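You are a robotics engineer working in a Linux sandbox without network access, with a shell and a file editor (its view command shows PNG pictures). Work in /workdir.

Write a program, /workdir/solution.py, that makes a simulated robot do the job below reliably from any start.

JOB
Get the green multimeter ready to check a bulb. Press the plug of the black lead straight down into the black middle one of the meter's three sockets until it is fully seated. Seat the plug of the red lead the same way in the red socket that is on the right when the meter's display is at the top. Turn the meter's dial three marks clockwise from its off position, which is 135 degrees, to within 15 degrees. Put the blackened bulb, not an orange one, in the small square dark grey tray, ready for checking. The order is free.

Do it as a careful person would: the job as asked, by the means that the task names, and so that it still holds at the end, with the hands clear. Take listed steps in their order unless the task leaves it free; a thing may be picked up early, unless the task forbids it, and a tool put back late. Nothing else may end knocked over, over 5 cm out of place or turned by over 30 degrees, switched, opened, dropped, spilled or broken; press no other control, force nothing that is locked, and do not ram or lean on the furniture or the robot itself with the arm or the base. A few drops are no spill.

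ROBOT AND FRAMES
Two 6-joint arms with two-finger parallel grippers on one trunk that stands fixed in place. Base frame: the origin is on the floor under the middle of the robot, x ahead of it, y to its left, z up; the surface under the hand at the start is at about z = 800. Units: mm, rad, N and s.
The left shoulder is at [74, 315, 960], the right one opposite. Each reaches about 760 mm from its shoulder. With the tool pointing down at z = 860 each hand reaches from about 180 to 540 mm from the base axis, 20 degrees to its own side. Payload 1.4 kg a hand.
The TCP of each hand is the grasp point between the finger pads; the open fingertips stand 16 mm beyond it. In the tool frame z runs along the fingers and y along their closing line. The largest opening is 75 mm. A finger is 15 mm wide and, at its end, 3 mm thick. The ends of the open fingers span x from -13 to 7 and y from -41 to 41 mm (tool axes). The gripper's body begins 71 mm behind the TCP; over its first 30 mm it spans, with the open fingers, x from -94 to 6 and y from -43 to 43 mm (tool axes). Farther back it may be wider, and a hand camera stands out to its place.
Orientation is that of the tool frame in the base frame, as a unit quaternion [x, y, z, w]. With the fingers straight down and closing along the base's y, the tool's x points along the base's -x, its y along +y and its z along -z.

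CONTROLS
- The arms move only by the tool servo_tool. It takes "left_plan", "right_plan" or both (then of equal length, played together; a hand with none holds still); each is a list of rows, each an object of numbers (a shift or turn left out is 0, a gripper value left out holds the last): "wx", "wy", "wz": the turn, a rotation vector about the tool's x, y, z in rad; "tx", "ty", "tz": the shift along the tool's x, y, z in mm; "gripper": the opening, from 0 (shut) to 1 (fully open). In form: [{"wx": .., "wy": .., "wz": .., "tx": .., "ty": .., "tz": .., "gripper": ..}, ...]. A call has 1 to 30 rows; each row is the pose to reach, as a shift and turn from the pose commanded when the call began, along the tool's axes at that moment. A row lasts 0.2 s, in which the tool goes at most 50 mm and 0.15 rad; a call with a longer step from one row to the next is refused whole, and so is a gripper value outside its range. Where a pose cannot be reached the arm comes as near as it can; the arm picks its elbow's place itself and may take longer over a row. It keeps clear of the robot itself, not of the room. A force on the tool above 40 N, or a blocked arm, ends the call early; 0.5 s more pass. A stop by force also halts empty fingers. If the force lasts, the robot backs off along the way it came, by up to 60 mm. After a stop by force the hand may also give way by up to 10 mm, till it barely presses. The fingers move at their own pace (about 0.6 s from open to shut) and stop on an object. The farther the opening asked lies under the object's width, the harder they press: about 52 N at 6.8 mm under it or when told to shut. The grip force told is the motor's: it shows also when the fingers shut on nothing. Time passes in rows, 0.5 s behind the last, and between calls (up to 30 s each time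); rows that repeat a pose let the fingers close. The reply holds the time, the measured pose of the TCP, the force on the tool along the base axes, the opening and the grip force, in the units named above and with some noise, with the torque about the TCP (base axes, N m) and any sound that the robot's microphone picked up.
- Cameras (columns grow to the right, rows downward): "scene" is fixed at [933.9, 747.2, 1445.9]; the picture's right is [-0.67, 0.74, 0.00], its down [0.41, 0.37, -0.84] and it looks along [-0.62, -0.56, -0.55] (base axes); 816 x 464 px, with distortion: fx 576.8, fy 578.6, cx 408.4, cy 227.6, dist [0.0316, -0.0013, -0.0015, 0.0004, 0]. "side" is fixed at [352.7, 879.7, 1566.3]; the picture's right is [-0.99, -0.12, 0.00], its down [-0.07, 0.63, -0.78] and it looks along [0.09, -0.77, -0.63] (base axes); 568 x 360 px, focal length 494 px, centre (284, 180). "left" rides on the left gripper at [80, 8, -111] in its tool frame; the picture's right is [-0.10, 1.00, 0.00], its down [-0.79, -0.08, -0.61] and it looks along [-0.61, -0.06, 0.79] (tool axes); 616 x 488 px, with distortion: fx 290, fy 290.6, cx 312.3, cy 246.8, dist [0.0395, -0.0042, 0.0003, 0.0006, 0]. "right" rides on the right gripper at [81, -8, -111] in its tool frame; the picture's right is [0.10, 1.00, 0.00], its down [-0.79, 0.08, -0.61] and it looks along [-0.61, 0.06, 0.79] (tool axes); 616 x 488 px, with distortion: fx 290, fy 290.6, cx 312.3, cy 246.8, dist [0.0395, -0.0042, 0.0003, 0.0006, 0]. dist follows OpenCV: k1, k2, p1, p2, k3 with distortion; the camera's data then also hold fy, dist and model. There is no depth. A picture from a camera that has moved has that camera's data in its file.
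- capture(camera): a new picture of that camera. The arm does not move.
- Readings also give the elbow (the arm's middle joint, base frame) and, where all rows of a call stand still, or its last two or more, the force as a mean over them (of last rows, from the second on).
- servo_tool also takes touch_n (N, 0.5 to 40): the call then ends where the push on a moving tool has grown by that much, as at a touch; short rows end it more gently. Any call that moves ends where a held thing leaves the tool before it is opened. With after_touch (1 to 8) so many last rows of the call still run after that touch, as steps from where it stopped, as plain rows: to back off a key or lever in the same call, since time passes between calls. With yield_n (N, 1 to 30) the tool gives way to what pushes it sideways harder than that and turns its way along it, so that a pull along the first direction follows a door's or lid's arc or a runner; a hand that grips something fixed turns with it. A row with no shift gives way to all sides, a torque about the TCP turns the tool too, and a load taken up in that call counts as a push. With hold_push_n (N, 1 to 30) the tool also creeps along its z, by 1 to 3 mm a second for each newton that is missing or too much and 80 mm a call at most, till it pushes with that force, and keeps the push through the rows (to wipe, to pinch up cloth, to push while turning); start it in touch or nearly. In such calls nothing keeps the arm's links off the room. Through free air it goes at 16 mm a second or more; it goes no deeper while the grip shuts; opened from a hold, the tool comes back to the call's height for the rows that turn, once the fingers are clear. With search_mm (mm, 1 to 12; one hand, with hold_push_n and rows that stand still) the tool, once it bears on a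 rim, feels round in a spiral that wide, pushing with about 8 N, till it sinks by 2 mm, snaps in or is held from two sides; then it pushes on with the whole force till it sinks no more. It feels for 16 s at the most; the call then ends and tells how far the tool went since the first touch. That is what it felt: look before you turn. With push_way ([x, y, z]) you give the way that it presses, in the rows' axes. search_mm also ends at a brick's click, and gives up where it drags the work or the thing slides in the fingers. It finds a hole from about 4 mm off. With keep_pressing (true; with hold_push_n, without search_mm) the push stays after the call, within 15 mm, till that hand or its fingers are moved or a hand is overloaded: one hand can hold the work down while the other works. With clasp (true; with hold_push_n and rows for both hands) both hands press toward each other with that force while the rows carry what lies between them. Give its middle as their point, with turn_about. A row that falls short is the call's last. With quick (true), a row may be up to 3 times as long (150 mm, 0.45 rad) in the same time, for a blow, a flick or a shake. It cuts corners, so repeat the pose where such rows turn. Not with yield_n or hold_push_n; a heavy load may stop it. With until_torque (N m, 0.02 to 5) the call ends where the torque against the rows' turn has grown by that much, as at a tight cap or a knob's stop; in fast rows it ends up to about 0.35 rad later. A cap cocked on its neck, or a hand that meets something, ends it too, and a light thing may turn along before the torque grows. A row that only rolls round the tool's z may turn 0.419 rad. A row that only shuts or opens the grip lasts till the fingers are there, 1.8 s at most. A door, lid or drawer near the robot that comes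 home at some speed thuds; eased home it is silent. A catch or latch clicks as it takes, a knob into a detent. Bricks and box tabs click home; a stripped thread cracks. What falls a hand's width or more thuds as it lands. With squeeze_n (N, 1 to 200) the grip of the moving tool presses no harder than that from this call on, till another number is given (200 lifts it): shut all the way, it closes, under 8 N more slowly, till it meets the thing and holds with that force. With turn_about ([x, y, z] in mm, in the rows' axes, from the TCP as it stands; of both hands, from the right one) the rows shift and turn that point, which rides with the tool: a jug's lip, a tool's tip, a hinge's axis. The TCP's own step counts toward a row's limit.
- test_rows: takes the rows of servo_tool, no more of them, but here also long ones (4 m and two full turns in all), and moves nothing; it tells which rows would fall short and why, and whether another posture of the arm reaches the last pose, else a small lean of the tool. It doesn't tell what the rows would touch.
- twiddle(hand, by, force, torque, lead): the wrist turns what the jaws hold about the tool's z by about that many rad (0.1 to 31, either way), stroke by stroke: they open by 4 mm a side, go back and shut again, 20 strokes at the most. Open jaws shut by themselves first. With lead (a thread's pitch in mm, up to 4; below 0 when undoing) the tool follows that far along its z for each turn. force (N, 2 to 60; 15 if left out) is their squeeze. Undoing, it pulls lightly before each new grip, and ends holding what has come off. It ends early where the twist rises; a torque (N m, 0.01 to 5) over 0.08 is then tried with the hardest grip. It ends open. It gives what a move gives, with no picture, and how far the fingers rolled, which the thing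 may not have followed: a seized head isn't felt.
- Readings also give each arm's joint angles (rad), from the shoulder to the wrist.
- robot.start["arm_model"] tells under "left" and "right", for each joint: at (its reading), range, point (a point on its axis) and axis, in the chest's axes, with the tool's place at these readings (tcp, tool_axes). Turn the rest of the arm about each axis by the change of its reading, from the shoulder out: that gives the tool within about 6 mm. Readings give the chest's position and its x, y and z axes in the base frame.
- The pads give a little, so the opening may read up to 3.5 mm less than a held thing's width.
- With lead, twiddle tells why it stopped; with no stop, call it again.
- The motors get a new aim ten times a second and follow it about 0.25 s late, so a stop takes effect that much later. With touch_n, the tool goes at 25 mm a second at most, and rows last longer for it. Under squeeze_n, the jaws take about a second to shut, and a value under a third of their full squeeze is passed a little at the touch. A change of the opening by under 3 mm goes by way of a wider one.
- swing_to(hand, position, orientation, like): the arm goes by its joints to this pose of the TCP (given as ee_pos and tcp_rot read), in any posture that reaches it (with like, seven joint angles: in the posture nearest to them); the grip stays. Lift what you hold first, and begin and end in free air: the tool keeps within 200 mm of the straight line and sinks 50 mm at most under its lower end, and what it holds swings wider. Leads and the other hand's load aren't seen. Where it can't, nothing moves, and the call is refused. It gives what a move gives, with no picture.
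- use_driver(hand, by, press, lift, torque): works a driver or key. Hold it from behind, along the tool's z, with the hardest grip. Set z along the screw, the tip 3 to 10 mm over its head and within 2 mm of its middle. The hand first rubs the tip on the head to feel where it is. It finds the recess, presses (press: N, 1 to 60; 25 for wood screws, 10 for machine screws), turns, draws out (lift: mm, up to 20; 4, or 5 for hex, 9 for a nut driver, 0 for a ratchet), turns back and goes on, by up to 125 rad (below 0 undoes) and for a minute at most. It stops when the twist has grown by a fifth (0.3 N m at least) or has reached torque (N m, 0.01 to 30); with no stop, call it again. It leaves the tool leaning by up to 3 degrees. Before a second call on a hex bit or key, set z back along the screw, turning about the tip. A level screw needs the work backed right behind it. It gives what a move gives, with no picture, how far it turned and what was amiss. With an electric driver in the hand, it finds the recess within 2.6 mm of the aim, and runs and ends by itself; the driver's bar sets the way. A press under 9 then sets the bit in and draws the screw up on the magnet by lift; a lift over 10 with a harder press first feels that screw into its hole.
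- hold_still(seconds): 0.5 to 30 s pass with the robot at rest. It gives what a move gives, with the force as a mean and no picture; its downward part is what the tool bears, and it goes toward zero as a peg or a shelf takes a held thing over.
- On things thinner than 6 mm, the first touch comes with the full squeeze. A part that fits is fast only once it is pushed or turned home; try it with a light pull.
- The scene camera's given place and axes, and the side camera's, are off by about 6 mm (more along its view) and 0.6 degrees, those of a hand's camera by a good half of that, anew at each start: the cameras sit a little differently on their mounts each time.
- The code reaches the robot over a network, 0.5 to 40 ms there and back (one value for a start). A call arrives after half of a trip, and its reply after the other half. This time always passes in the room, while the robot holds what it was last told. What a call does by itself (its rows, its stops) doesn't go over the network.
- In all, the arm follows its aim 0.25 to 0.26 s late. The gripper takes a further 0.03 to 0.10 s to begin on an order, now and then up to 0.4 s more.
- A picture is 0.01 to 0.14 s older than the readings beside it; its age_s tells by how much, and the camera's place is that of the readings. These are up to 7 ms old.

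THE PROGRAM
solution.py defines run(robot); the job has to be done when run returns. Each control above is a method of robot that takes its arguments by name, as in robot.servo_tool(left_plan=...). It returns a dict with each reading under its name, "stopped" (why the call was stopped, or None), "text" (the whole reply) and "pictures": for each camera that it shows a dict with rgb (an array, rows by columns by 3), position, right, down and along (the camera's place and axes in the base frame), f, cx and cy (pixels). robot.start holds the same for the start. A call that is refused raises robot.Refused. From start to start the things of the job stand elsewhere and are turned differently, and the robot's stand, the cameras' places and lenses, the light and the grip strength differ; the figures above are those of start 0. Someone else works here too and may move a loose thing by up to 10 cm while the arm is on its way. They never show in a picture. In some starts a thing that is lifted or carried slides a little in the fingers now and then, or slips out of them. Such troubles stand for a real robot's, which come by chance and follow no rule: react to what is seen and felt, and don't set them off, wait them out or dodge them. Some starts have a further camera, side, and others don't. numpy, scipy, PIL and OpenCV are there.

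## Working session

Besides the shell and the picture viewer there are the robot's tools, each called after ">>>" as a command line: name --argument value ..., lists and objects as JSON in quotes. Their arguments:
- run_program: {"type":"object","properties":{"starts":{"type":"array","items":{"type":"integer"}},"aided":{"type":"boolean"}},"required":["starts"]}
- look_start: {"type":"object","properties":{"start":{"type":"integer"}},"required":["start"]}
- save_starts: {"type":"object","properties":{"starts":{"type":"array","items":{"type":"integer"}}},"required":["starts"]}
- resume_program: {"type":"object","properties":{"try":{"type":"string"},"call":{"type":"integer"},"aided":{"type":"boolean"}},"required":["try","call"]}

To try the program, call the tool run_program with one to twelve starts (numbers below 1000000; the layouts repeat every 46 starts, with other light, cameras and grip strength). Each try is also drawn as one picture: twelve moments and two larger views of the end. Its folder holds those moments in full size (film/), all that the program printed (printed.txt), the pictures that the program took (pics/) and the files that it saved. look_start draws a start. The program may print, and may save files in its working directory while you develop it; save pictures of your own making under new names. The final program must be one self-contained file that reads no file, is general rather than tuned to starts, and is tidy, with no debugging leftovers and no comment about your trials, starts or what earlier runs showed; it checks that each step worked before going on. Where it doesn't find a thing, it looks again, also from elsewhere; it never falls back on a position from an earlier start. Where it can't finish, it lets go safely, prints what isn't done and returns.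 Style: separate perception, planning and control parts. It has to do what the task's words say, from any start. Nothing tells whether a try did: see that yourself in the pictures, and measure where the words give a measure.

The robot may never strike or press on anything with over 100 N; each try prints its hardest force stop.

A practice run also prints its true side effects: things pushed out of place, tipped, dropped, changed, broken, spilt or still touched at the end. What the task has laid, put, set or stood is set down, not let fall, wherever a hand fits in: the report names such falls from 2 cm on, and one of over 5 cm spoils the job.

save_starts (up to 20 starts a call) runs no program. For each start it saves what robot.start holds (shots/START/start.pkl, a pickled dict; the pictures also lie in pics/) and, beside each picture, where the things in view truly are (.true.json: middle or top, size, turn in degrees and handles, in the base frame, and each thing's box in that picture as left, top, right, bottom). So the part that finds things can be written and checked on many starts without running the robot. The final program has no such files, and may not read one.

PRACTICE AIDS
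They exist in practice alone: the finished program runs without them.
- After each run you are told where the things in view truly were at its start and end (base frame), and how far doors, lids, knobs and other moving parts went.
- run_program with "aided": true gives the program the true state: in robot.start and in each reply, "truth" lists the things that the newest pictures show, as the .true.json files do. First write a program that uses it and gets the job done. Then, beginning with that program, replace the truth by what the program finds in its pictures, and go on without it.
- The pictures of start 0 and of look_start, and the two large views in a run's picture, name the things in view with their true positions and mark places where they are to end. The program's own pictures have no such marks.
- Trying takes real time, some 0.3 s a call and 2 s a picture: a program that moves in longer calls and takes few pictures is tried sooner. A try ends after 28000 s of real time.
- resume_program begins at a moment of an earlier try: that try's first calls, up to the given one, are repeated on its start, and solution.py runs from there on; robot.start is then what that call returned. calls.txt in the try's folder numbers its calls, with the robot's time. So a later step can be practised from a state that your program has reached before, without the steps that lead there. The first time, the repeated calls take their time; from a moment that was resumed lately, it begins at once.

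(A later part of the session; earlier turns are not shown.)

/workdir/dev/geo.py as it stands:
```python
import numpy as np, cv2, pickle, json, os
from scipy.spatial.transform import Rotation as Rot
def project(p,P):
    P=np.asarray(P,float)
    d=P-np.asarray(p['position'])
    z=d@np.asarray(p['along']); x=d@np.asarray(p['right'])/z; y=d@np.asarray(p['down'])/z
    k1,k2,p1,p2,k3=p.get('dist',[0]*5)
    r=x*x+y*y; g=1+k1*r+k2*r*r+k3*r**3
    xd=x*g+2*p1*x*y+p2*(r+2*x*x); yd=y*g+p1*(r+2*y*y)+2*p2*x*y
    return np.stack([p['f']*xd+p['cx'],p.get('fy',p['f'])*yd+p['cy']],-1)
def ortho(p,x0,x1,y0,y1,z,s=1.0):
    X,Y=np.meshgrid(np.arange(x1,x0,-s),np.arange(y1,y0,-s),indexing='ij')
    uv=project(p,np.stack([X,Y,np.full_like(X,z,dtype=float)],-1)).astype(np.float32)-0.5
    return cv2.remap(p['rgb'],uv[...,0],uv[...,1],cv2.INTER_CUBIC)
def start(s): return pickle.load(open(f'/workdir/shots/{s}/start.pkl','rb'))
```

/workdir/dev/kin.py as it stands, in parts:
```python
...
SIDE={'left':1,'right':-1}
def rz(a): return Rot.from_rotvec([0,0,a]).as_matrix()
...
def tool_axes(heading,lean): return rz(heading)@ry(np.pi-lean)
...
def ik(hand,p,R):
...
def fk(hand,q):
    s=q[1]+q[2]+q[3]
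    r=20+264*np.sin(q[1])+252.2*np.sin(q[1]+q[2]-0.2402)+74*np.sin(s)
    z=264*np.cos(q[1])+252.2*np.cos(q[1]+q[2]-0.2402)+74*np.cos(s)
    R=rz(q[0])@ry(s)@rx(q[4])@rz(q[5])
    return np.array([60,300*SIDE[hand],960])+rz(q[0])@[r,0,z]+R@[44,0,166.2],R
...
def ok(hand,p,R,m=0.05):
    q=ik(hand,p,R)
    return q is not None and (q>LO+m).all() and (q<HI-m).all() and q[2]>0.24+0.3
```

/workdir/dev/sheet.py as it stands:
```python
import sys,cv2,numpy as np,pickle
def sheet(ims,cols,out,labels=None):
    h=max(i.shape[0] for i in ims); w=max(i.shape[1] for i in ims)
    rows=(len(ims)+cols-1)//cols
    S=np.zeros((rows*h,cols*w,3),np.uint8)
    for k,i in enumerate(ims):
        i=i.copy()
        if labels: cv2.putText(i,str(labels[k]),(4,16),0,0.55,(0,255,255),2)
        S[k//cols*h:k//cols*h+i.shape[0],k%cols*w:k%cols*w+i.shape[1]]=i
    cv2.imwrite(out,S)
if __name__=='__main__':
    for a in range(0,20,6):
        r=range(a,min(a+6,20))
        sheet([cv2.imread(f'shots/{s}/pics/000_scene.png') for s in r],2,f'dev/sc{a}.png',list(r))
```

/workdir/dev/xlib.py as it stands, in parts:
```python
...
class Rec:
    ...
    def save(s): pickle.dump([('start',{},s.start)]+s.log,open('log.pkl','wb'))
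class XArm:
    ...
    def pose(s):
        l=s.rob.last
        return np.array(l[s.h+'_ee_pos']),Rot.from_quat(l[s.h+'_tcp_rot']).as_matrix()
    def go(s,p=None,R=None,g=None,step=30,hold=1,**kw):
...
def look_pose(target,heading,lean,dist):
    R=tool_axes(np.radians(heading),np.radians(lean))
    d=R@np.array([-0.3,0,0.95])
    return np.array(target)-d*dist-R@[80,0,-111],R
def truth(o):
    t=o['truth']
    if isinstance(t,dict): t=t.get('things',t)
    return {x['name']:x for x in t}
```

View /workdir/dev/b.png

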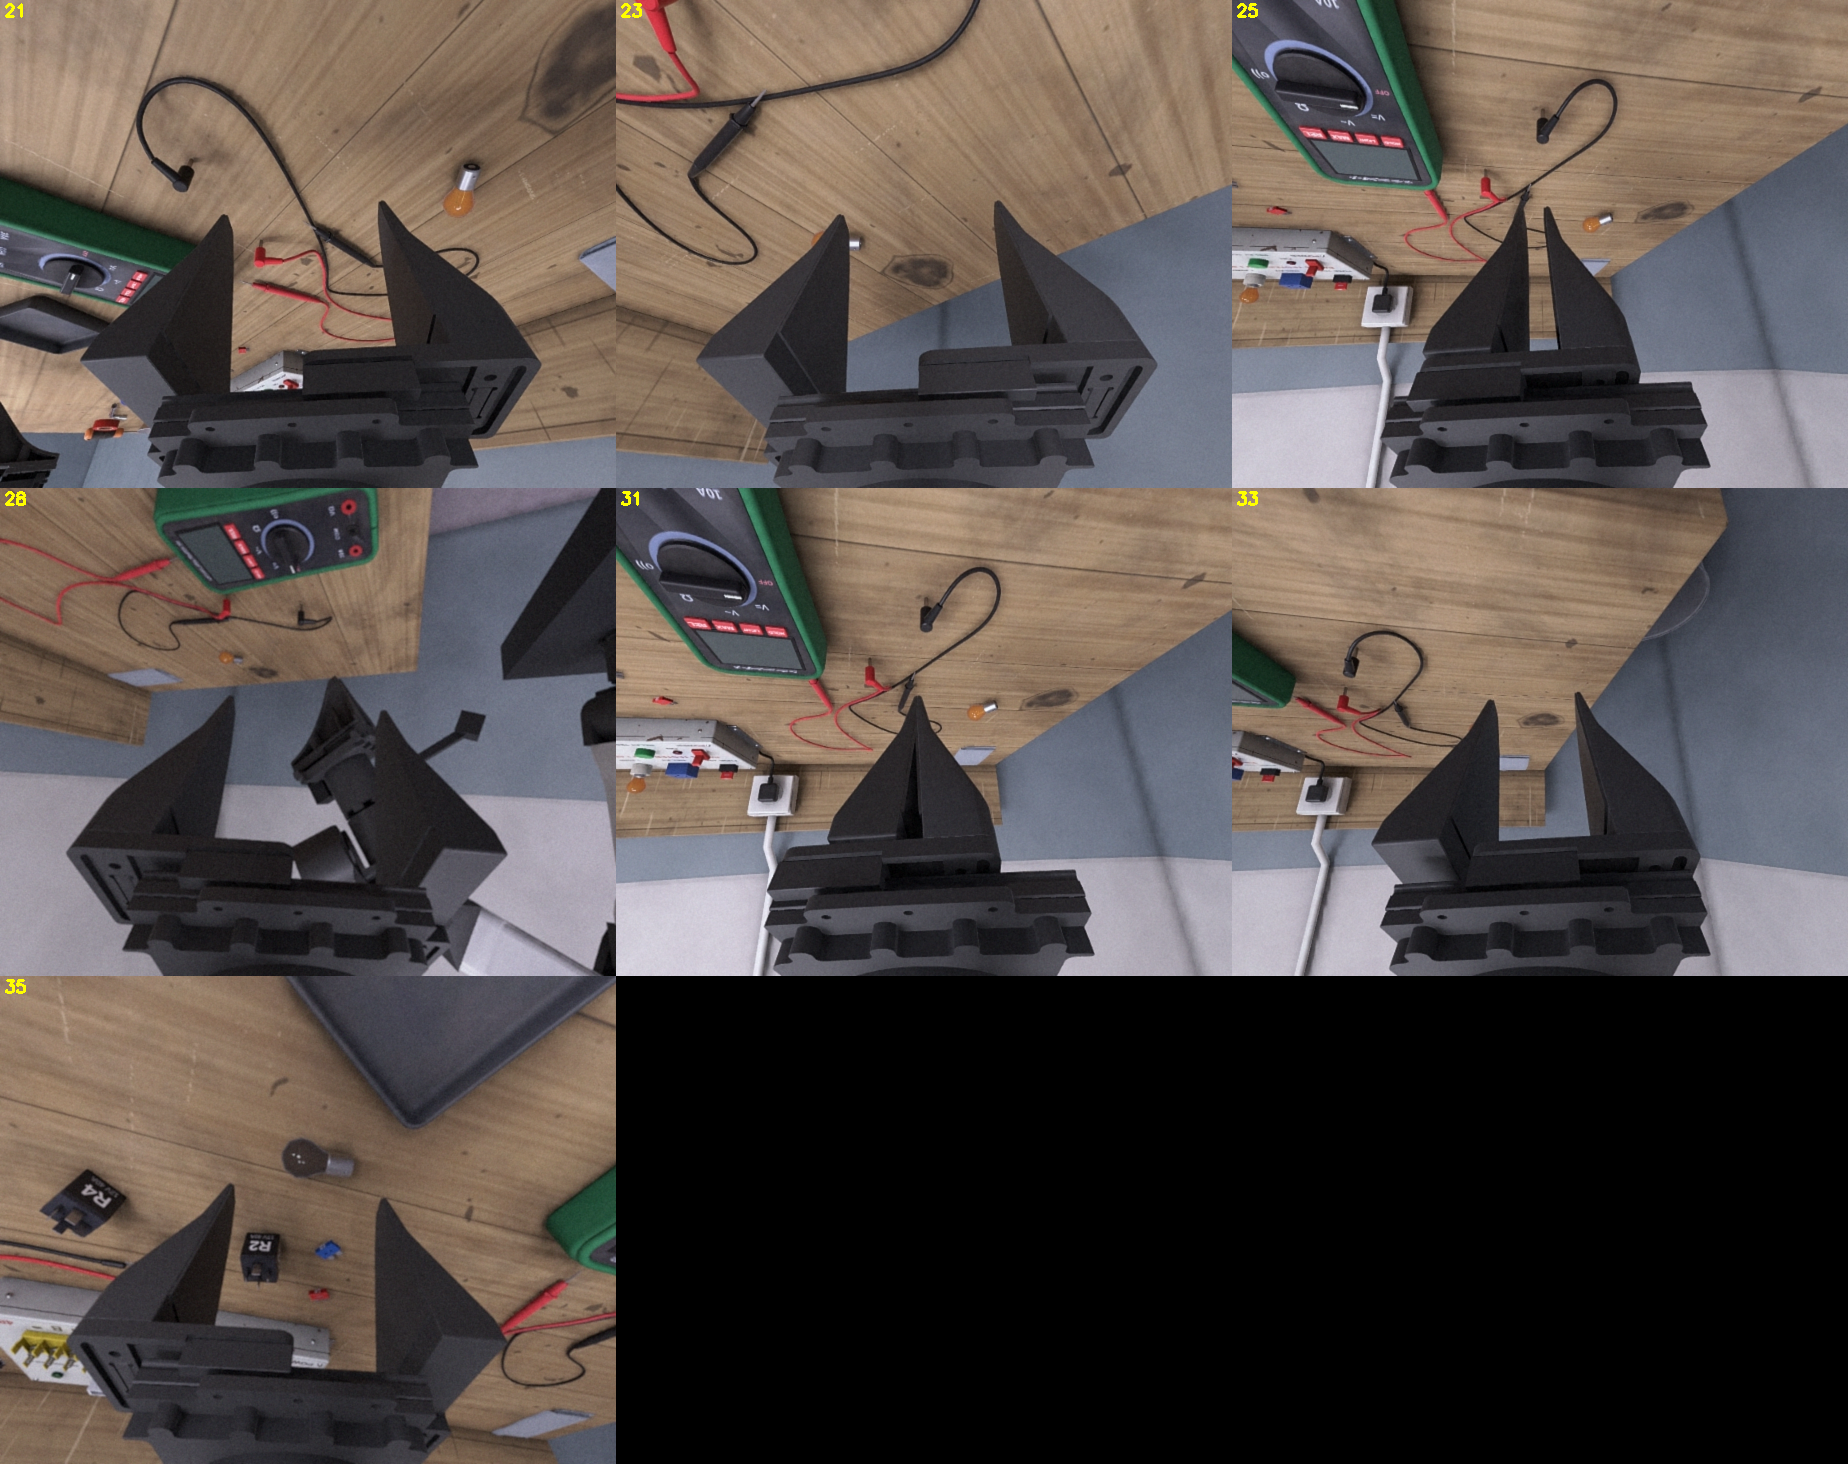

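```bash
cd /workdir/dev; cat >> xlib.py <<'E'
def radial(hand,p): return np.degrees(np.arctan2(p[1]-300*SIDE[hand],p[0]-60))
def view(arm,target,dh,lean,dist,zmin=905):
    for ln in range(lean,65,3):
        p,R=look_pose(target,radial(arm.h,target)+dh,ln,dist)
        p[2]=max(p[2],zmin)
        if ok(arm.h,p,R,0.08):
            jgo(arm,p,R); return arm.rob.capture(camera=arm.h)
    print('no view',target,dh)
def jgo(s,p,R,g=None,hold=1,**kw):
    q0=ik(s.h,s.cp,s.cR); q1=ik(s.h,p,R)
    for n in range(1,29):
        P=[fk(s.h,q0+(q1-q0)*i/n) for i in range(n+1)]
        if all(np.linalg.norm(a[0]-b[0])<40 and Rot.from_matrix(a[1].T@b[1]).magnitude()<0.14 for a,b in zip(P,P[1:])): break
    rows=[]
    for pp,RR in P[1:]+[P[-1]]*hold:
        r=dict(zip(('tx','ty','tz','wx','wy','wz'),map(float,np.r_[s.cR.T@(pp-s.cp),Rot.from_matrix(s.cR.T@RR).as_rotvec()])))
        if g is not None: r['gripper']=g/75
        rows.append(r)
    o=s.rob.servo_tool(**{s.h+'_plan':rows},**kw)
    s.cp,s.cR=np.array(p,float),R
    mp,mR=s.pose()
    print(len(s.rob.log),s.h,'to',np.round(p,1),'err',np.round(mp-p,1),np.round(np.degrees(Rot.from_matrix(mR@R.T).as_rotvec()),1),o['stopped'],'t',o['clock'],'wall',int(time.time())%10000)
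    o['cmd']=(s.h,s.cp,s.cR)
    if 'out of reach' in o['text'] or o['stopped']: s.cp,s.cR=mp,mR
    return o
E
cat > x2.py <<'E'
def run(robot):
    rob=Rec(robot)
    try:
        T=truth(robot.start)
        L=XArm(rob,'left');Rr=XArm(rob,'right')
        L.go(L.cp+[0,0,50]); Rr.go(Rr.cp+[0,0,50]); home=L.cp.copy(),L.cR.copy()
        m=np.array(T['green multimeter']['centre'])+[0,0,19]
        for dh,ln,d in ((0,-20,200),(60,-20,200),(-60,-20,200),(0,20,230),(0,30,200)): view(L,m,dh,ln,d)
        for n in ('red','black'):
            tg=np.array(T[n+' lead plug']['centre'])
            for dh,ln,d in ((0,0,190),(45,15,170),(-30,30,170)): view(L,tg,dh,ln,d,880)
        jgo(L,[300,480,950],tool_axes(0.6,0.2))
        for dh,ln,d in ((0,-20,200),(0,30,220)): view(Rr,m,dh,ln,d)
        view(Rr,T['blackened bulb']['centre'],0,0,190,885)
        view(Rr,T['small tray']['centre'],0,0,220,885)
        jgo(Rr,[300,-480,950],tool_axes(-0.6,0.2))
        rob.capture(camera='scene')
    finally: rob.save()
E
cat kin.py xlib.py x2.py > ../solution.py
```

```text
(no output)
```

>>> run_program --starts '[2,7,14,10]' --aided true

```text
start 2: the program ran to its end; ended at 42 s after 35 calls; force stops 0; side effects: none; picture: runs/005_start2/film.png
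truly, at the start (base frame, mm): black lead plug middle [457.0, 326.0, 816.0], turned -172.0 degrees; green multimeter middle [429.0, 147.0, 819.0], turned -4.0 degrees; red lead plug middle [528.0, 270.0, 816.0], turned 13.0 degrees; green multimeter dial middle [428.0, 130.0, 843.0], turned to 0.0 degrees (shut 0.0, open 180.0); blackened bulb middle [530.0, -101.0, 811.0], turned -90.0 degrees; small tray middle [370.0, -238.0, 810.0], turned -48.0 degrees; green multimeter hold button middle [405.0, 175.0, 840.0], slid to -0.0 (shut 0.0, open 2.0); green multimeter light button middle [422.0, 174.0, 840.0], slid to -0.0 (shut 0.0, open 2.0); green multimeter max button middle [439.0, 173.0, 840.0], slid to -0.0 (shut 0.0, open 2.0); green multimeter rel button middle [456.0, 172.0, 840.0], slid to -0.0 (shut 0.0, open 2.0); blue ring lug middle [591.0, -376.0, 803.0], turned -85.0 degrees; relay middle [610.0, -250.0, 820.0], turned -40.0 degrees; green ring lug middle [625.0, -364.0, 803.0], turned -89.0 degrees; black bench probe middle [628.0, 266.0, 805.0], turned 174.0 degrees; left bench drawer middle [455.0, 140.0, 684.0], slid to 0.0 (shut 0.0, open 320.0); black bench lead middle [669.0, 324.0, 804.0]
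truly, at the end (base frame, mm): black lead plug middle [457.0, 326.0, 816.0], turned -172.0 degrees; green multimeter middle [429.0, 147.0, 819.0], turned -4.0 degrees; red lead plug middle [528.0, 270.0, 816.0], turned 13.0 degrees; green multimeter dial middle [428.0, 130.0, 843.0], turned to 0.0 degrees (shut 0.0, open 180.0); blackened bulb middle [530.0, -101.0, 811.0], turned -90.0 degrees; small tray middle [370.0, -238.0, 810.0], turned -48.0 degrees; right bench drawer middle [455.0, -540.0, 684.0], slid to 0.0 (shut 0.0, open 320.0); green multimeter hold button middle [405.0, 175.0, 840.0], slid to -0.0 (shut 0.0, open 2.0); blue ring lug middle [591.0, -376.0, 803.0], turned -85.0 degrees; green multimeter light button middle [422.0, 174.0, 840.0], slid to -0.0 (shut 0.0, open 2.0); green multimeter max button middle [439.0, 173.0, 840.0], slid to -0.0 (shut 0.0, open 2.0); socket wrench middle [615.0, -584.0, 806.0], turned -81.0 degrees; green multimeter rel button middle [456.0, 172.0, 840.0], slid to -0.0 (shut 0.0, open 2.0); green ring lug middle [625.0, -364.0, 803.0], turned -89.0 degrees; indicator bulb middle [657.0, 382.0, 811.0], turned -50.0 degrees; blue phase wire middle [673.0, -479.0, 804.0]
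truly, parts that move: green multimeter dial turns from 0 (shut) to 180 (open) degrees: 0 at the start, 0 to 0 on the way, 0 at the end; green multimeter hold button slides from 0 (shut) to 2 (open) mm: -0 at the start, -0 to -0 on the way, -0 at the end; green multimeter light button slides from 0 (shut) to 2 (open) mm: -0 at the start, -0 to -0 on the way, -0 at the end; green multimeter max button slides from 0 (shut) to 2 (open) mm: -0 at the start, -0 to -0 on the way, -0 at the end; green multimeter rel button slides from 0 (shut) to 2 (open) mm: -0 at the start, -0 to -0 on the way, -0 at the end; left bench drawer slides from 0 (shut) to 320 (open) mm: 0 at the start, 0 to 0 on the way, 0 at the end; right bench drawer slides from 0 (shut) to 320 (open) mm: 0 at the start, 0 to 0 on the way, 0 at the end
1 left to [396.6 299.  935.2] err [-1.7 -0.3 -5.9] [-0.1  0.9  0. ] F [-0.5, 0.1, -1.9] w 75.0 0.1 None [] t 1.2
2 right to [ 396.6 -299.5  933.9] err [-1.7  0.2 -4.4] [-0.   0.9 -0. ] F [-3.0, 0.0, -2.8] w 75.0 0.0 None [] t 2.3
3 left to [446.2 139.9 917.3] err [-0.3  1.1  2.3] [-0.1 -0.4  0.1] None t 4.1 wall 4994
5 left to [453.4 165.7 913.4] err [ 1.8 -0.1  3.1] [ 0.2 -0.8 -0.5] None t 6.5 wall 4997
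7 left to [433.  116.5 913.4] err [-0.4 -0.2  2.7] [-0.5  0.1  0.7] None t 10.3 wall 5002
9 left to [404.6 157.1 942.8] err [ 0.2  0.1 -1.6] [ 0.6  0.6 -0.2] None t 12.9 wall 5005
11 left to [408.5 155.5 916.4] err [ 1.  -1.  -0.7] [ 0.2  0.7 -0.1] None t 14.1 wall 5007
13 left to [539.8 269.2 888.2] err [-2.  -1.3  3.7] [ 0.  -0.4  0.1] None t 16.0 wall 5010
15 left to [539.2 279.9 880. ] err [-1.7 -3.4 -6. ] [-0.6  1.2 -0.7] None t 18.0 wall 5013
17 left to [527.9 270.1 880. ] err [-0.3 -1.9 -5. ] [0.2 0.8 0.3] None t 20.8 wall 5016
19 left to [480.  327.5 885.5] err [-1.2 -1.7  3.2] [-0.1 -0.2 -0.4] None t 23.0 wall 5019
21 left to [466.9 337.2 880. ] err [ 0.2 -2.8 -3.5] [-0.4  1.  -0.5] None t 25.2 wall 5022
23 left to [456.9 326.1 880. ] err [ 0.   0.1 -2.3] [0.3 0.6 0.6] None t 28.0 wall 5026
25 left to [300 480 950] err [-0.6 -1.8 -5.1] [-0.6  0.3 -0.3] None t 30.4 wall 5029
26 right to [416.6 132.  917.1] err [-2.8 -1.   4. ] [-0.1  0.3  0.1] None t 34.0 wall 5034
28 right to [405.5 118.6 929.9] err [-1.1  0.7 -8.9] [-0.7  0.7  0.1] None t 34.9 wall 5035
30 right to [533.9 -99.4 885. ] err [1.6 2.1 6. ] [ 0.  -0.6 -0. ] None t 37.1 wall 5038
32 right to [ 383.7 -235.3  908. ] err [ 2.9  1.  -2.3] [-0.3  0.2  0.3] None t 39.1 wall 5042
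34 right to [ 300 -480  950] err [-0.4  0.   1.4] [ 0.   0.5 -0.4] None t 41.5 wall 5045

start 7: the program crashed; ended at 2 s after 2 calls; force stops 0; side effects: none; picture: runs/005_start7/film.png
truly, at the start (base frame, mm): 
truly, at the end (base frame, mm): 
1 left to [322.7 541.4 937.2] err [-1.  -1.4 -5.8] [-0.6  0.7  0. ] F [0.1, 0.1, -2.1] w 75.0 0.1 None [] t 1.2
2 right to [ 394.5 -300.1  934.7] err [-1.6 -0.6 -4.6] [-0.   0.8 -0.1] F [-0.2, -0.5, -1.5] w 75.0 0.0 None [] t 2.3
Traceback (most recent call last):
  File "solution.py", line 106, in run
    m=np.array(T['green multimeter']['centre'])+[0,0,19]
               ~^^^^^^^^^^^^^^^^^^^^
KeyError: 'green multimeter'

start 14: the program crashed; ended at 2 s after 2 calls; force stops 0; side effects: none; picture: runs/005_start14/film.png
truly, at the start (base frame, mm): 
truly, at the end (base frame, mm): 
1 left to [396.4 297.7 934.3] err [-1.4 -0.2 -4.1] [ 0.1  0.9 -0. ] F [4.2, -0.4, -1.8] w 75.0 0.0 None [] t 1.2
2 right to [ 396.9 -302.8  934.4] err [-2.   0.1 -4.4] [-0.1  0.7 -0. ] F [-1.2, -0.2, -2.4] w 75.0 0.1 None [] t 2.3
Traceback (most recent call last):
  File "solution.py", line 106, in run
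    m=np.array(T['green multimeter']['centre'])+[0,0,19]
               ~^^^^^^^^^^^^^^^^^^^^
KeyError: 'green multimeter'

start 10: the program ran to its end; ended at 34 s after 31 calls; force stops 0; side effects: none; picture: runs/005_start10/film.png
truly, at the start (base frame, mm): black lead plug middle [525.0, 264.0, 816.0], turned 75.0 degrees; green multimeter middle [624.0, 43.0, 819.0], turned 89.0 degrees; red lead plug middle [508.0, 221.0, 816.0], turned 49.0 degrees; green multimeter dial middle [641.0, 43.0, 843.0], turned to 0.0 degrees (shut 0.0, open 180.0); blackened bulb middle [580.0, -101.0, 811.0], turned -90.0 degrees; small tray middle [404.0, -21.0, 810.0], turned 178.0 degrees; blue ring lug middle [641.0, -376.0, 803.0], turned -85.0 degrees; relay middle [660.0, -250.0, 820.0], turned -40.0 degrees; left bench drawer middle [505.0, 140.0, 684.0], slid to 0.0 (shut 0.0, open 320.0); green ring lug middle [675.0, -364.0, 803.0], turned -89.0 degrees; black bench probe middle [678.0, 266.0, 805.0], turned 174.0 degrees; green multimeter rel button middle [598.0, 69.0, 840.0], slid to -0.0 (shut 0.0, open 2.0); green multimeter max button middle [598.0, 52.0, 840.0], slid to -0.0 (shut 0.0, open 2.0); yellow ring lug middle [709.0, -352.0, 803.0], turned -93.0 degrees; right bench drawer middle [505.0, -540.0, 684.0], slid to 0.0 (shut 0.0, open 320.0); indicator bulb middle [707.0, 382.0, 811.0], turned -50.0 degrees
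truly, at the end (base frame, mm): black lead plug middle [525.0, 264.0, 816.0], turned 75.0 degrees; green multimeter middle [624.0, 43.0, 819.0], turned 89.0 degrees; red lead plug middle [508.0, 221.0, 816.0], turned 49.0 degrees; green multimeter dial middle [641.0, 43.0, 843.0], turned to 0.0 degrees (shut 0.0, open 180.0); blackened bulb middle [580.0, -101.0, 811.0], turned -90.0 degrees; small tray middle [404.0, -21.0, 810.0], turned 178.0 degrees; right bench drawer middle [505.0, -540.0, 684.0], slid to 0.0 (shut 0.0, open 320.0); blue ring lug middle [641.0, -376.0, 803.0], turned -85.0 degrees; socket wrench middle [665.0, -584.0, 806.0], turned -81.0 degrees; green ring lug middle [675.0, -364.0, 803.0], turned -89.0 degrees; relay middle [660.0, -250.0, 820.0], turned -40.0 degrees; blue phase wire middle [723.0, -479.0, 804.0]; indicator bulb middle [707.0, 382.0, 811.0], turned -50.0 degrees; yellow ring lug middle [709.0, -352.0, 803.0], turned -93.0 degrees
truly, parts that move: green multimeter dial turns from 0 (shut) to 180 (open) degrees: 0 at the start, 0 to 0 on the way, 0 at the end; left bench drawer slides from 0 (shut) to 320 (open) mm: 0 at the start, 0 to 0 on the way, 0 at the end; green multimeter rel button slides from 0 (shut) to 2 (open) mm: -0 at the start, -0 to -0 on the way, -0 at the end; green multimeter max button slides from 0 (shut) to 2 (open) mm: -0 at the start, -0 to -0 on the way, -0 at the end; right bench drawer slides from 0 (shut) to 320 (open) mm: 0 at the start, 0 to 0 on the way, 0 at the end; green multimeter light button slides from 0 (shut) to 2 (open) mm: -0 at the start, -0 to -0 on the way, -0 at the end; green multimeter hold button slides from 0 (shut) to 2 (open) mm: -0 at the start, -0 to -0 on the way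, -0 at the end
1 left to [394.4 300.  939.4] err [-1.7  0.1 -5.1] [0.  0.9 0. ] F [-1.2, 1.2, -2.7] w 75.0 0.1 None [] t 1.2
2 right to [ 398.1 -300.5  934.8] err [-1.3  0.  -6.4] [-0.   0.8  0. ] F [0.0, 0.1, -2.2] w 75.0 0.1 None [] t 2.3
3 left to [598.9  54.4 914.7] err [-2.7  3.2  6. ] [-0.   0.1 -0.1] None t 4.9 wall 4997
no view [624.  43. 838.] 60
no view [624.  43. 838.] -60
5 left to [580.7  62.8 935. ] err [ 0.5  1.1 -6.6] [ 0.2  0.6 -0.2] None t 5.8 wall 4999
7 left to [596.5  55.5 913.7] err [-0.1  0.9  1.7] [0.2 0.2 0. ] None t 6.8 wall 5001
9 left to [523.4 218.3 887.5] err [1.5 0.5 2.1] [ 0.1 -0.6 -0.1] None t 8.6 wall 5004
11 left to [520.2 229.6 880. ] err [-0.8 -3.1 -5.8] [-0.3  0.7 -0.5] None t 10.6 wall 5006
13 left to [507.9 221.1 880. ] err [-2.3  0.1 -4.2] [0.4 0.9 0.2] None t 13.4 wall 5010
15 left to [540.6 262.8 887.5] err [ 0.1 -1.9  4.6] [-0.1 -0.5 -0.7] None t 15.4 wall 5013
17 left to [536.3 273.7 880. ] err [-5.6 -1.1 -9.4] [-0.2  1.7 -0.5] None t 17.3 wall 5015
19 left to [524.9 264.1 880. ] err [-0.5 -1.4 -5.4] [0.3 0.9 0.2] None t 20.1 wall 5019
21 left to [300 480 950] err [ 3.  -0.1 -0.8] [ 0.2 -0.3 -0.3] None t 22.9 wall 5022
22 right to [590.5  22.6 909.4] err [-2.5 -0.7  4.8] [-0.   0.1  0. ] None t 25.8 wall 5025
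24 right to [580.6  16.6 923. ] err [1.1 1.5 5.9] [ 0.5 -0.7  0.1] None t 26.8 wall 5028
26 right to [ 573.2 -103.6  885. ] err [-0.3  2.3 -0.2] [-0.   0.   0.3] None t 28.5 wall 5030
28 right to [410.9 -15.4 908.6] err [  0.    0.8 -10.2] [-0.4  0.9  0.1] None t 30.3 wall 5033
30 right to [ 300 -480  950] err [-1.7 -0.7 -2. ] [ 0.1  0.4 -0.2] None t 34.3 wall 5038
```

```bash
cd /workdir/dev; cat >> geo.py <<'E'
def log(name):
    import glob
    return pickle.load(open(glob.glob(f'/workdir/runs/{name}/log.pkl')[0],'rb'))
def pics(L,cams=('left','right')):
    return [(i,c,p) for i,(n,k,o) in enumerate(L) if n=='capture' for c,p in o['pictures'].items() if c in cams]
E
python3 - <<'E'
from geo import *
from sheet import sheet
P=pics(log('005_start2'))
P=[P[i] for i in (0,1,3,5,6,7,8,9,10)]
sheet([p['rgb'][:380,:,::-1] for i,c,p in P],3,'a.png',[i for i,c,p in P])
E
```

```text
(no output)
```

View /workdir/dev/a.png

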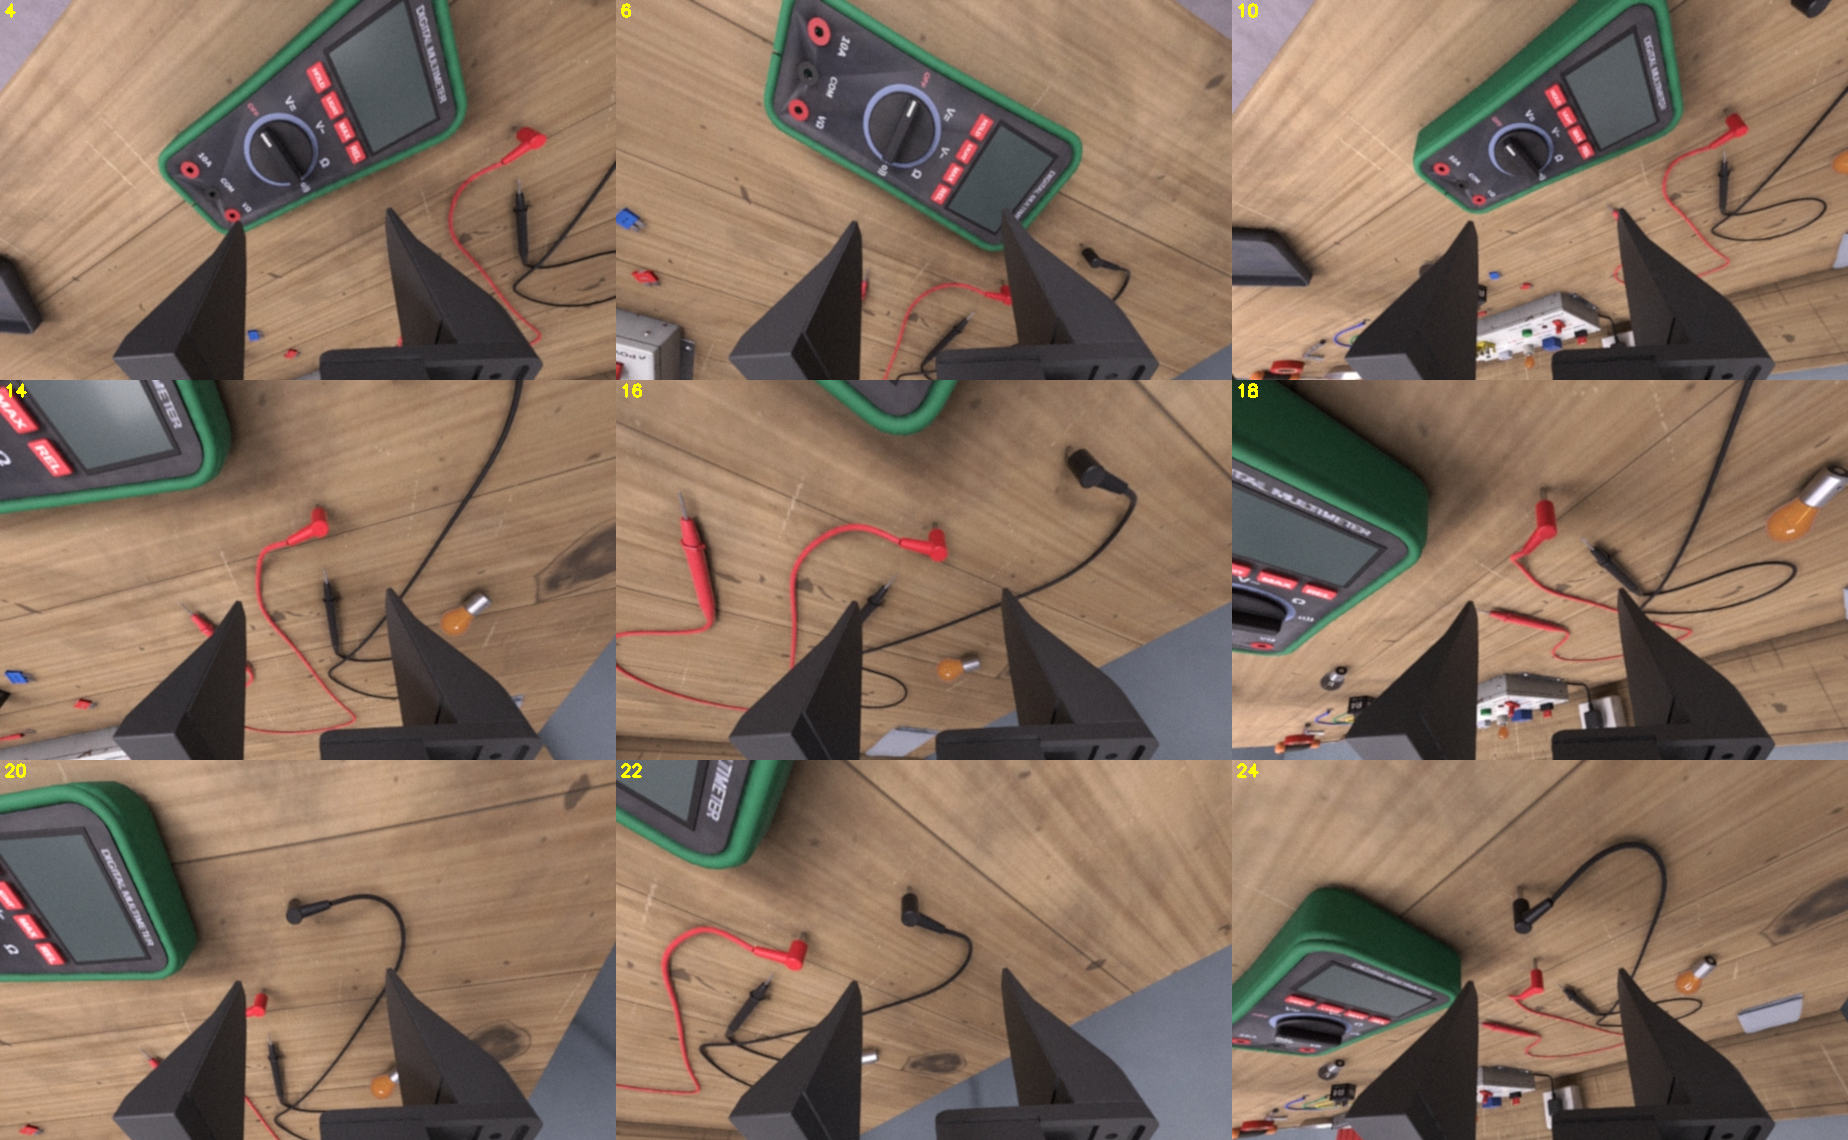

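```bash
cd /workdir/dev; python3 - <<'E'
from geo import *
from kin import *
from scipy.optimize import least_squares
L=log('005_start2')
out=[]
for idx,uv in ((6,[[366,128],[351,151],[337,172],[325,193],[203,32],[182,110]]),(4,[[318,76],[332,105],[345,130],[355,152],[190,170],[232,215]])):
    p=L[idx][2]['pictures']['left']
    M=np.array([[-25.5,26.5,3.5],[-8.5,26.5,3.5],[8.5,26.5,3.5],[25.5,26.5,3.5],[-25,-78,1.5],[25,-78,1.5]])
    Rm=rz(np.radians(-4)); c=np.array([429,147,838])
    def cam(x):
        R=Rot.from_rotvec(x[3:6]).as_matrix(); q=dict(p)
        q['position']=Rm.T@(p['position']+x[:3]-c)
        for k in('right','down','along'): q[k]=Rm.T@R@p[k]
        return q
    def res(x):
        MM=M.copy(); MM[4,0]-=x[6];MM[5,0]+=x[6];MM[4:,1]+=x[7]
        return np.r_[(project(cam(x),MM)-uv-0.5).ravel(),x[:3]/10,x[3:6]*5]
    r=least_squares(res,np.zeros(8)); print(r.x[:3],np.degrees(r.x[3:6]),r.x[6:],r.fun[:12].round(1))
    X,Y=np.meshgrid(np.arange(-60,60,0.2),np.arange(110,-110,-0.2))
    u=project(cam(r.x),np.stack([X,Y,0*X],-1)).astype(np.float32)-0.5
    im=cv2.remap(p['rgb'],u[...,0],u[...,1],cv2.INTER_CUBIC)[...,::-1].copy()
    for k in range(0,1100,50): cv2.line(im,(0,k),(12,k),(0,255,255)); cv2.putText(im,str(110-k//5),(14,k+4),0,0.4,(0,255,255))
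    for k in range(0,600,50): cv2.line(im,(k,0),(k,12),(0,255,255)); cv2.putText(im,str(k//5-60),(k-8,24),0,0.4,(0,255,255))
    out.append(im)
cv2.imwrite('a.png',np.hstack(out))
for t in L[6][2]['truth']:
    if 'multimeter' in t['name']: print(t)
E
```

```text
[-9.6221362  -5.30175027  4.78070212] [ 2.35354913 -0.8503892  -6.59232204] [-2.9434808 -1.4194553] [-0.7 -0.8 -0.2  0.1  0.5  0.9  0.3  0.1  0.2 -0.1 -0.  -0.2]
[-1.76230754  1.2432491   0.5922081 ] [ 2.52660528 -2.1760924  -6.14190691] [-3.6559801  2.7440038] [ 0.2  0.2  0.  -0.4 -0.7 -0.2  0.4  0.3 -0.   0.   0.  -0. ]
{'name': 'green multimeter', 'centre': [429.0, 147.0, 819.0], 'size': [101.0, 198.0, 38.0], 'yaw': -4.0, 'tilt': 0, 'foot_top_z': [800.0, 838.0]}
{'name': 'green multimeter dial', 'centre': [428.0, 130.0, 843.0], 'handles': [[428.0, 130.0, 847.0]], 'moves': 'turns', 'axis': [0.0, 0.0, -1.0], 'pivot': [428.0, 130.0, 840.0], 'now': 0.0, 'shut_open': [0.0, 180.0]}
{'name': 'green multimeter rel button', 'centre': [456.0, 172.0, 840.0], 'moves': 'slides', 'axis': [0.0, 0.0, -1.0], 'now': -0.0, 'shut_open': [0.0, 2.0]}
{'name': 'green multimeter max button', 'centre': [439.0, 173.0, 840.0], 'moves': 'slides', 'axis': [0.0, 0.0, -1.0], 'now': -0.0, 'shut_open': [0.0, 2.0]}
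{'name': 'green multimeter light button', 'centre': [422.0, 174.0, 840.0], 'moves': 'slides', 'axis': [0.0, 0.0, -1.0], 'now': -0.0, 'shut_open': [0.0, 2.0]}
{'name': 'green multimeter hold button', 'centre': [405.0, 175.0, 840.0], 'moves': 'slides', 'axis': [0.0, 0.0, -1.0], 'now': -0.0, 'shut_open': [0.0, 2.0]}
```

View /workdir/dev/a.png

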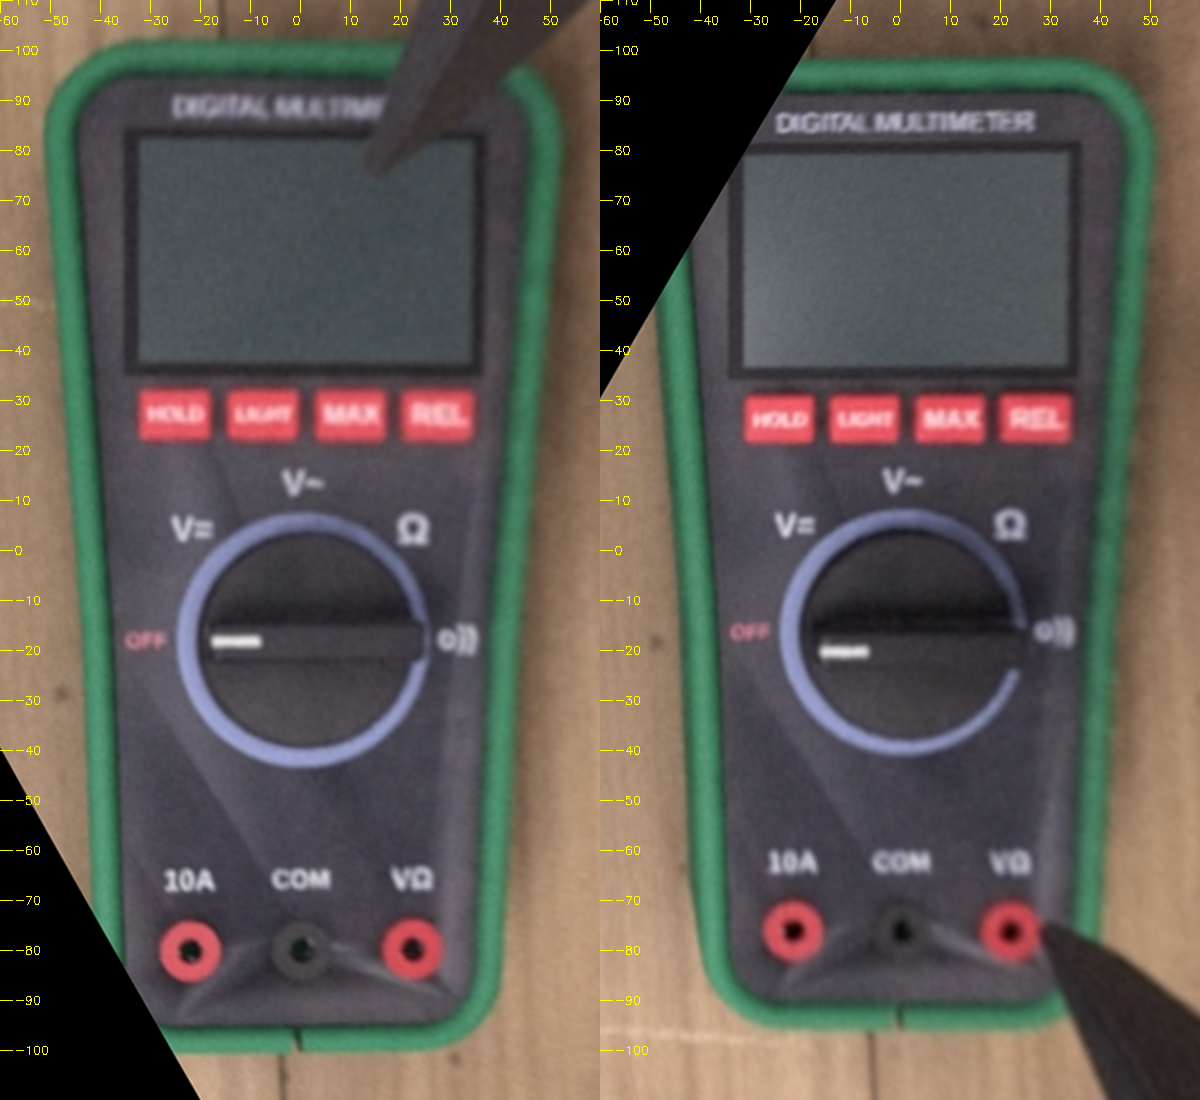

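```bash
mkdir -p /workdir/dev/src; cd /workdir/dev; cat > ba.py <<'E'
import numpy as np, cv2, pickle
from scipy.spatial.transform import Rotation as Rot
from scipy.optimize import least_squares
from geo import log,pics,start
from kin import rz
def frame(R=np.eye(3),p=(0,0,0)):
    T=np.eye(4);T[:3,:3]=R;T[:3,3]=p;return T
def tw(x): return frame(Rot.from_rotvec(x[3:6]).as_matrix(),x[:3])
def app(T,P): return P@T[:3,:3].T+T[:3,3]
inv=np.linalg.inv
class View:
    def __init__(s,p):
        s.rgb=p['rgb']; s.T=frame(Rot.from_matrix(np.c_[p['right'],p['down'],p['along']]).as_matrix(),p['position'])
        s.f=np.array([p['f'],p.get('fy',p['f'])]); s.c=np.array([p['cx'],p['cy']])-0.5; s.d=p.get('dist',[0]*5)
        im=cv2.GaussianBlur(s.rgb.astype(np.float32),(0,0),0.7)
        r,g,b=im.transpose(2,0,1)
        s.ch=[r-g,g-(r+b)/2,b,(r+g+b)/3]
    def px(s,P):
        z=np.maximum(P[...,2],1);x=P[...,0]/z;y=P[...,1]/z;k1,k2,p1,p2,k3=s.d
        r=np.minimum(x*x+y*y,4); g=1+k1*r+k2*r*r
        return np.stack([x*g+2*p1*x*y+p2*(r+2*x*x),y*g+p1*(r+2*y*y)+2*p2*x*y],-1)*s.f+s.c
def samp(im,uv):
    uv=uv.astype(np.float32); return cv2.remap(im,uv[...,0],uv[...,1],cv2.INTER_LINEAR,borderMode=cv2.BORDER_CONSTANT,borderValue=np.nan)
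def circ(c,r,n):
    a=(np.arange(n)+.5)*2*np.pi/n; N=np.c_[np.cos(a),np.sin(a)]; return c+r*N,N
def seg(a,b,n):
    a,b=np.array(a,float),np.array(b,float); t=(np.arange(n)+.5)/n; d=(b-a)/np.linalg.norm(b-a)
    return a+t[:,None]*(b-a),np.tile([d[1],-d[0]],(n,1))
def rect(c,w,h,nw,nh,m=1.5):
    x,y=c; S=[seg((x-w+m,y-h),(x+w-m,y-h),nw),seg((x+w,y-h+m),(x+w,y+h-m),nh),seg((x+w-m,y+h),(x-w+m,y+h),nw),seg((x-w,y+h-m),(x-w,y-h+m),nh)]
    return np.vstack([s[0] for s in S]),np.vstack([s[1] for s in S])
P0=dict(sx=22,sy=-78,sr=6,sz=1.5,sz0=0,bp=17,by=26.5,bw=7,bh=5,bz=3,bz0=0,ry=-17,rr=24.5,dy=59,dw=33,dh=22,dz=0.5,gx0=34,gx1=43,gyb=-92.5,gyt=93,gz0=0,gz1=1)
def model(P):
    E=[]
    def add(pn,zf,zb,ch,name): E.append((pn[0],pn[1],zf,zb,ch,name))
    for s in(-1,1): add(circ([s*P['sx'],P['sy']],P['sr'],16),P['sz0'],P['sz'],0,'sock')
    for k in(-1.5,-.5,.5,1.5): add(rect([k*P['bp'],P['by']],P['bw'],P['bh'],4,2),P['bz0'],P['bz'],0,'but')
    add(circ([0,P['ry']],P['rr'],40),0,0,2,'ring')
    add(rect([0,P['dy']],P['dw'],P['dh'],10,7),P['dz'],P['dz'],3,'disp')
    for a,b,n in(((P['gx1'],70),(P['gx0'],-76),24),((-P['gx0'],-76),(-P['gx1'],70),24),((22,P['gyb']),(-22,P['gyb']),8),((-30,P['gyt']),(30,P['gyt']),10)):
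        add(seg(a,b,n),P['gz0'],P['gz1'],1,'green')
    cat=lambda i:np.concatenate([np.broadcast_to(e[i],(len(e[0]),)) for e in E])
    return np.vstack([e[0] for e in E]),np.vstack([e[1] for e in E]),cat(2),cat(3),cat(4),cat(5)
def pts(M,T):
    eye=inv(T)[:3,3]
    facing=((eye[:2]-M[0])*M[1]).sum(1)>0
    return np.c_[M[0],np.where(facing,M[2],M[3])]
def find(v,T,M,w):
    X=pts(M,T); uv=v.px(app(T,X))
    t=v.px(app(T,X+0.2*np.c_[-M[1][:,1],M[1][:,0],0*M[2]]))-uv
    o=v.px(app(T,X+0.2*np.c_[M[1],0*M[2]]))-uv
    n=np.c_[t[:,1],-t[:,0]]; n/=np.linalg.norm(n,axis=1)[:,None]+1e-9; n*=np.sign((n*o).sum(1))[:,None]
    s=np.arange(-w-1.5,w+1.6,0.5); G=uv[:,None]+s[None,:,None]*n[:,None]
    prof=np.zeros(G.shape[:2])
    for c in range(4): prof[M[4]==c]=samp(v.ch[c],G[M[4]==c])
    g=np.nan_to_num(prof[:,:-4]-prof[:,4:]); s=s[2:-2]
    k=(g*np.exp(-0.5*(s/w)**2))[:,1:-1].argmax(1)+1; i=np.arange(len(k))
    for _ in range(2): k=np.clip(k+(g[i,k+1]>g[i,k])-(g[i,k-1]>g[i,k]).astype(int),1,len(s)-2)
    a,b,c=g[i,k-1],g[i,k],g[i,k+1]
    off=s[k]+0.25*(a-c)/np.minimum(a-2*b+c,-1e-6)
    good=(b>np.array([18,7,12,6])[M[4]])&(b>=a)&(b>=c)&np.isfinite(prof).all(1)
    return uv+np.clip(off,-w,w)[:,None]*n,n,good
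def fit(v,T,M,ws=(8,6,4,3,2,2)):
    for w in ws:
        q,n,g=find(v,T,M,w); X=pts(M,T)
        f=lambda x:np.r_[((v.px(app(T@tw(x),X[g]))-q[g])*n[g]).sum(1),x[:3]/30,x[3:]*3]
        r=least_squares(f,np.zeros(6),loss='cauchy',f_scale=w/5,x_scale=[1,1,1,.01,.01,.01]); T=T@tw(r.x)
    return T,(np.abs(r.fun[:-6])<0.8).sum(),np.median(np.abs(r.fun[:-6]))
def init(v,Tm,tr):
    # from the boxes of true things
    X=[];U=[]
    for t in tr:
        b=t.get('box')
        if b and 'lead'!=t['name'][-4:] and 'wire' not in t['name'] and b[2]-b[0]<100 and b[3]-b[1]<100 and min(b)>2 and b[2]<612 and b[3]<484:
            X.append(t['centre']);U.append([(b[0]+b[2])/2,(b[1]+b[3])/2])
    X=np.array(X);U=np.array(U)
    if len(X)<3: return None
    r=least_squares(lambda x:np.r_[(v.px(app(inv(v.T@tw(x)),X))-U).ravel(),x[:3]/4,x[3:]*15],np.zeros(6),loss='soft_l1')
    return inv(v.T@tw(r.x))@Tm
if __name__=='__main__':
    M=model(P0); D=[]
    for name in('004_start3','005_start2','005_start10'):
        L=log(name); t=[t for t in L[0][2]['truth'] if t['name']=='green multimeter'][0]
        Tm=frame(rz(np.radians(t['yaw'])),[*t['centre'][:2],838])
        for i,c,p in pics(L):
            v=View(p); T=init(v,Tm,L[i][2]['truth'])
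            if T is None: continue
            T,n,e=fit(v,T,M)
            if n>130: D.append([name,i,c,v,T,Tm])
    P=dict(P0); keys=[k for k in P if k not in('sy','by')]
    for it in range(3):
        M=model(P); F=[find(d[3],d[4],M,2) for d in D]
        def f(x):
            Q=dict(P); Q.update(zip(keys,x[:len(keys)])); MM=model(Q); out=[]
            for j,(d,(q,n,g)) in enumerate(zip(D,F)):
                T=d[4]@tw(x[len(keys)+6*j:][:6]); out.append(((d[3].px(app(T,pts(MM,d[4])[g]))-q[g])*n[g]).sum(1))
            return np.concatenate(out)
        r=least_squares(f,np.r_[[P[k] for k in keys],np.zeros(6*len(D))],loss='cauchy',f_scale=0.4,x_scale='jac',max_nfev=12)
        P.update(zip(keys,r.x))
        for j,d in enumerate(D): d[4]=d[4]@tw(r.x[len(keys)+6*j:][:6])
    print({k:round(float(v),2) for k,v in P.items()},np.median(np.abs(r.fun)))
    M=model(P)
    for name,i,c,v,T,Tm in D:
        T,n,e=fit(v,T,M,(2,2)); W=Tm@inv(T)
        print(name,i,c,n,round(e,2),'dp',(W[:3,3]-v.T[:3,3]).round(1),'dr',np.degrees(Rot.from_matrix(W[:3,:3]@v.T[:3,:3].T).as_rotvec()).round(1),'tcp',(app(W,np.array([0,0,137.]))-app(v.T,np.array([0,0,137.]))).round(1))
    pickle.dump((P,[(d[0],d[1],d[2],d[4]) for d in D]),open('ba.pkl','wb'))
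E
time python3 ba.py
```

```text
Traceback (most recent call last):
  File "/workdir/dev/ba.py", line 98, in <module>
    r=least_squares(f,np.r_[[P[k] for k in keys],np.zeros(6*len(D))],loss='cauchy',f_scale=0.4,x_scale='jac',max_nfev=12)
  File "/workdir/dev/ba.py", line 97, in f
    return np.concatenate(out)
           ~~~~~~~~~~~~~~^^^^^
ValueError: need at least one array to concatenate

real	0m0.498s
user	0m0.559s
sys	0m0.120s
```

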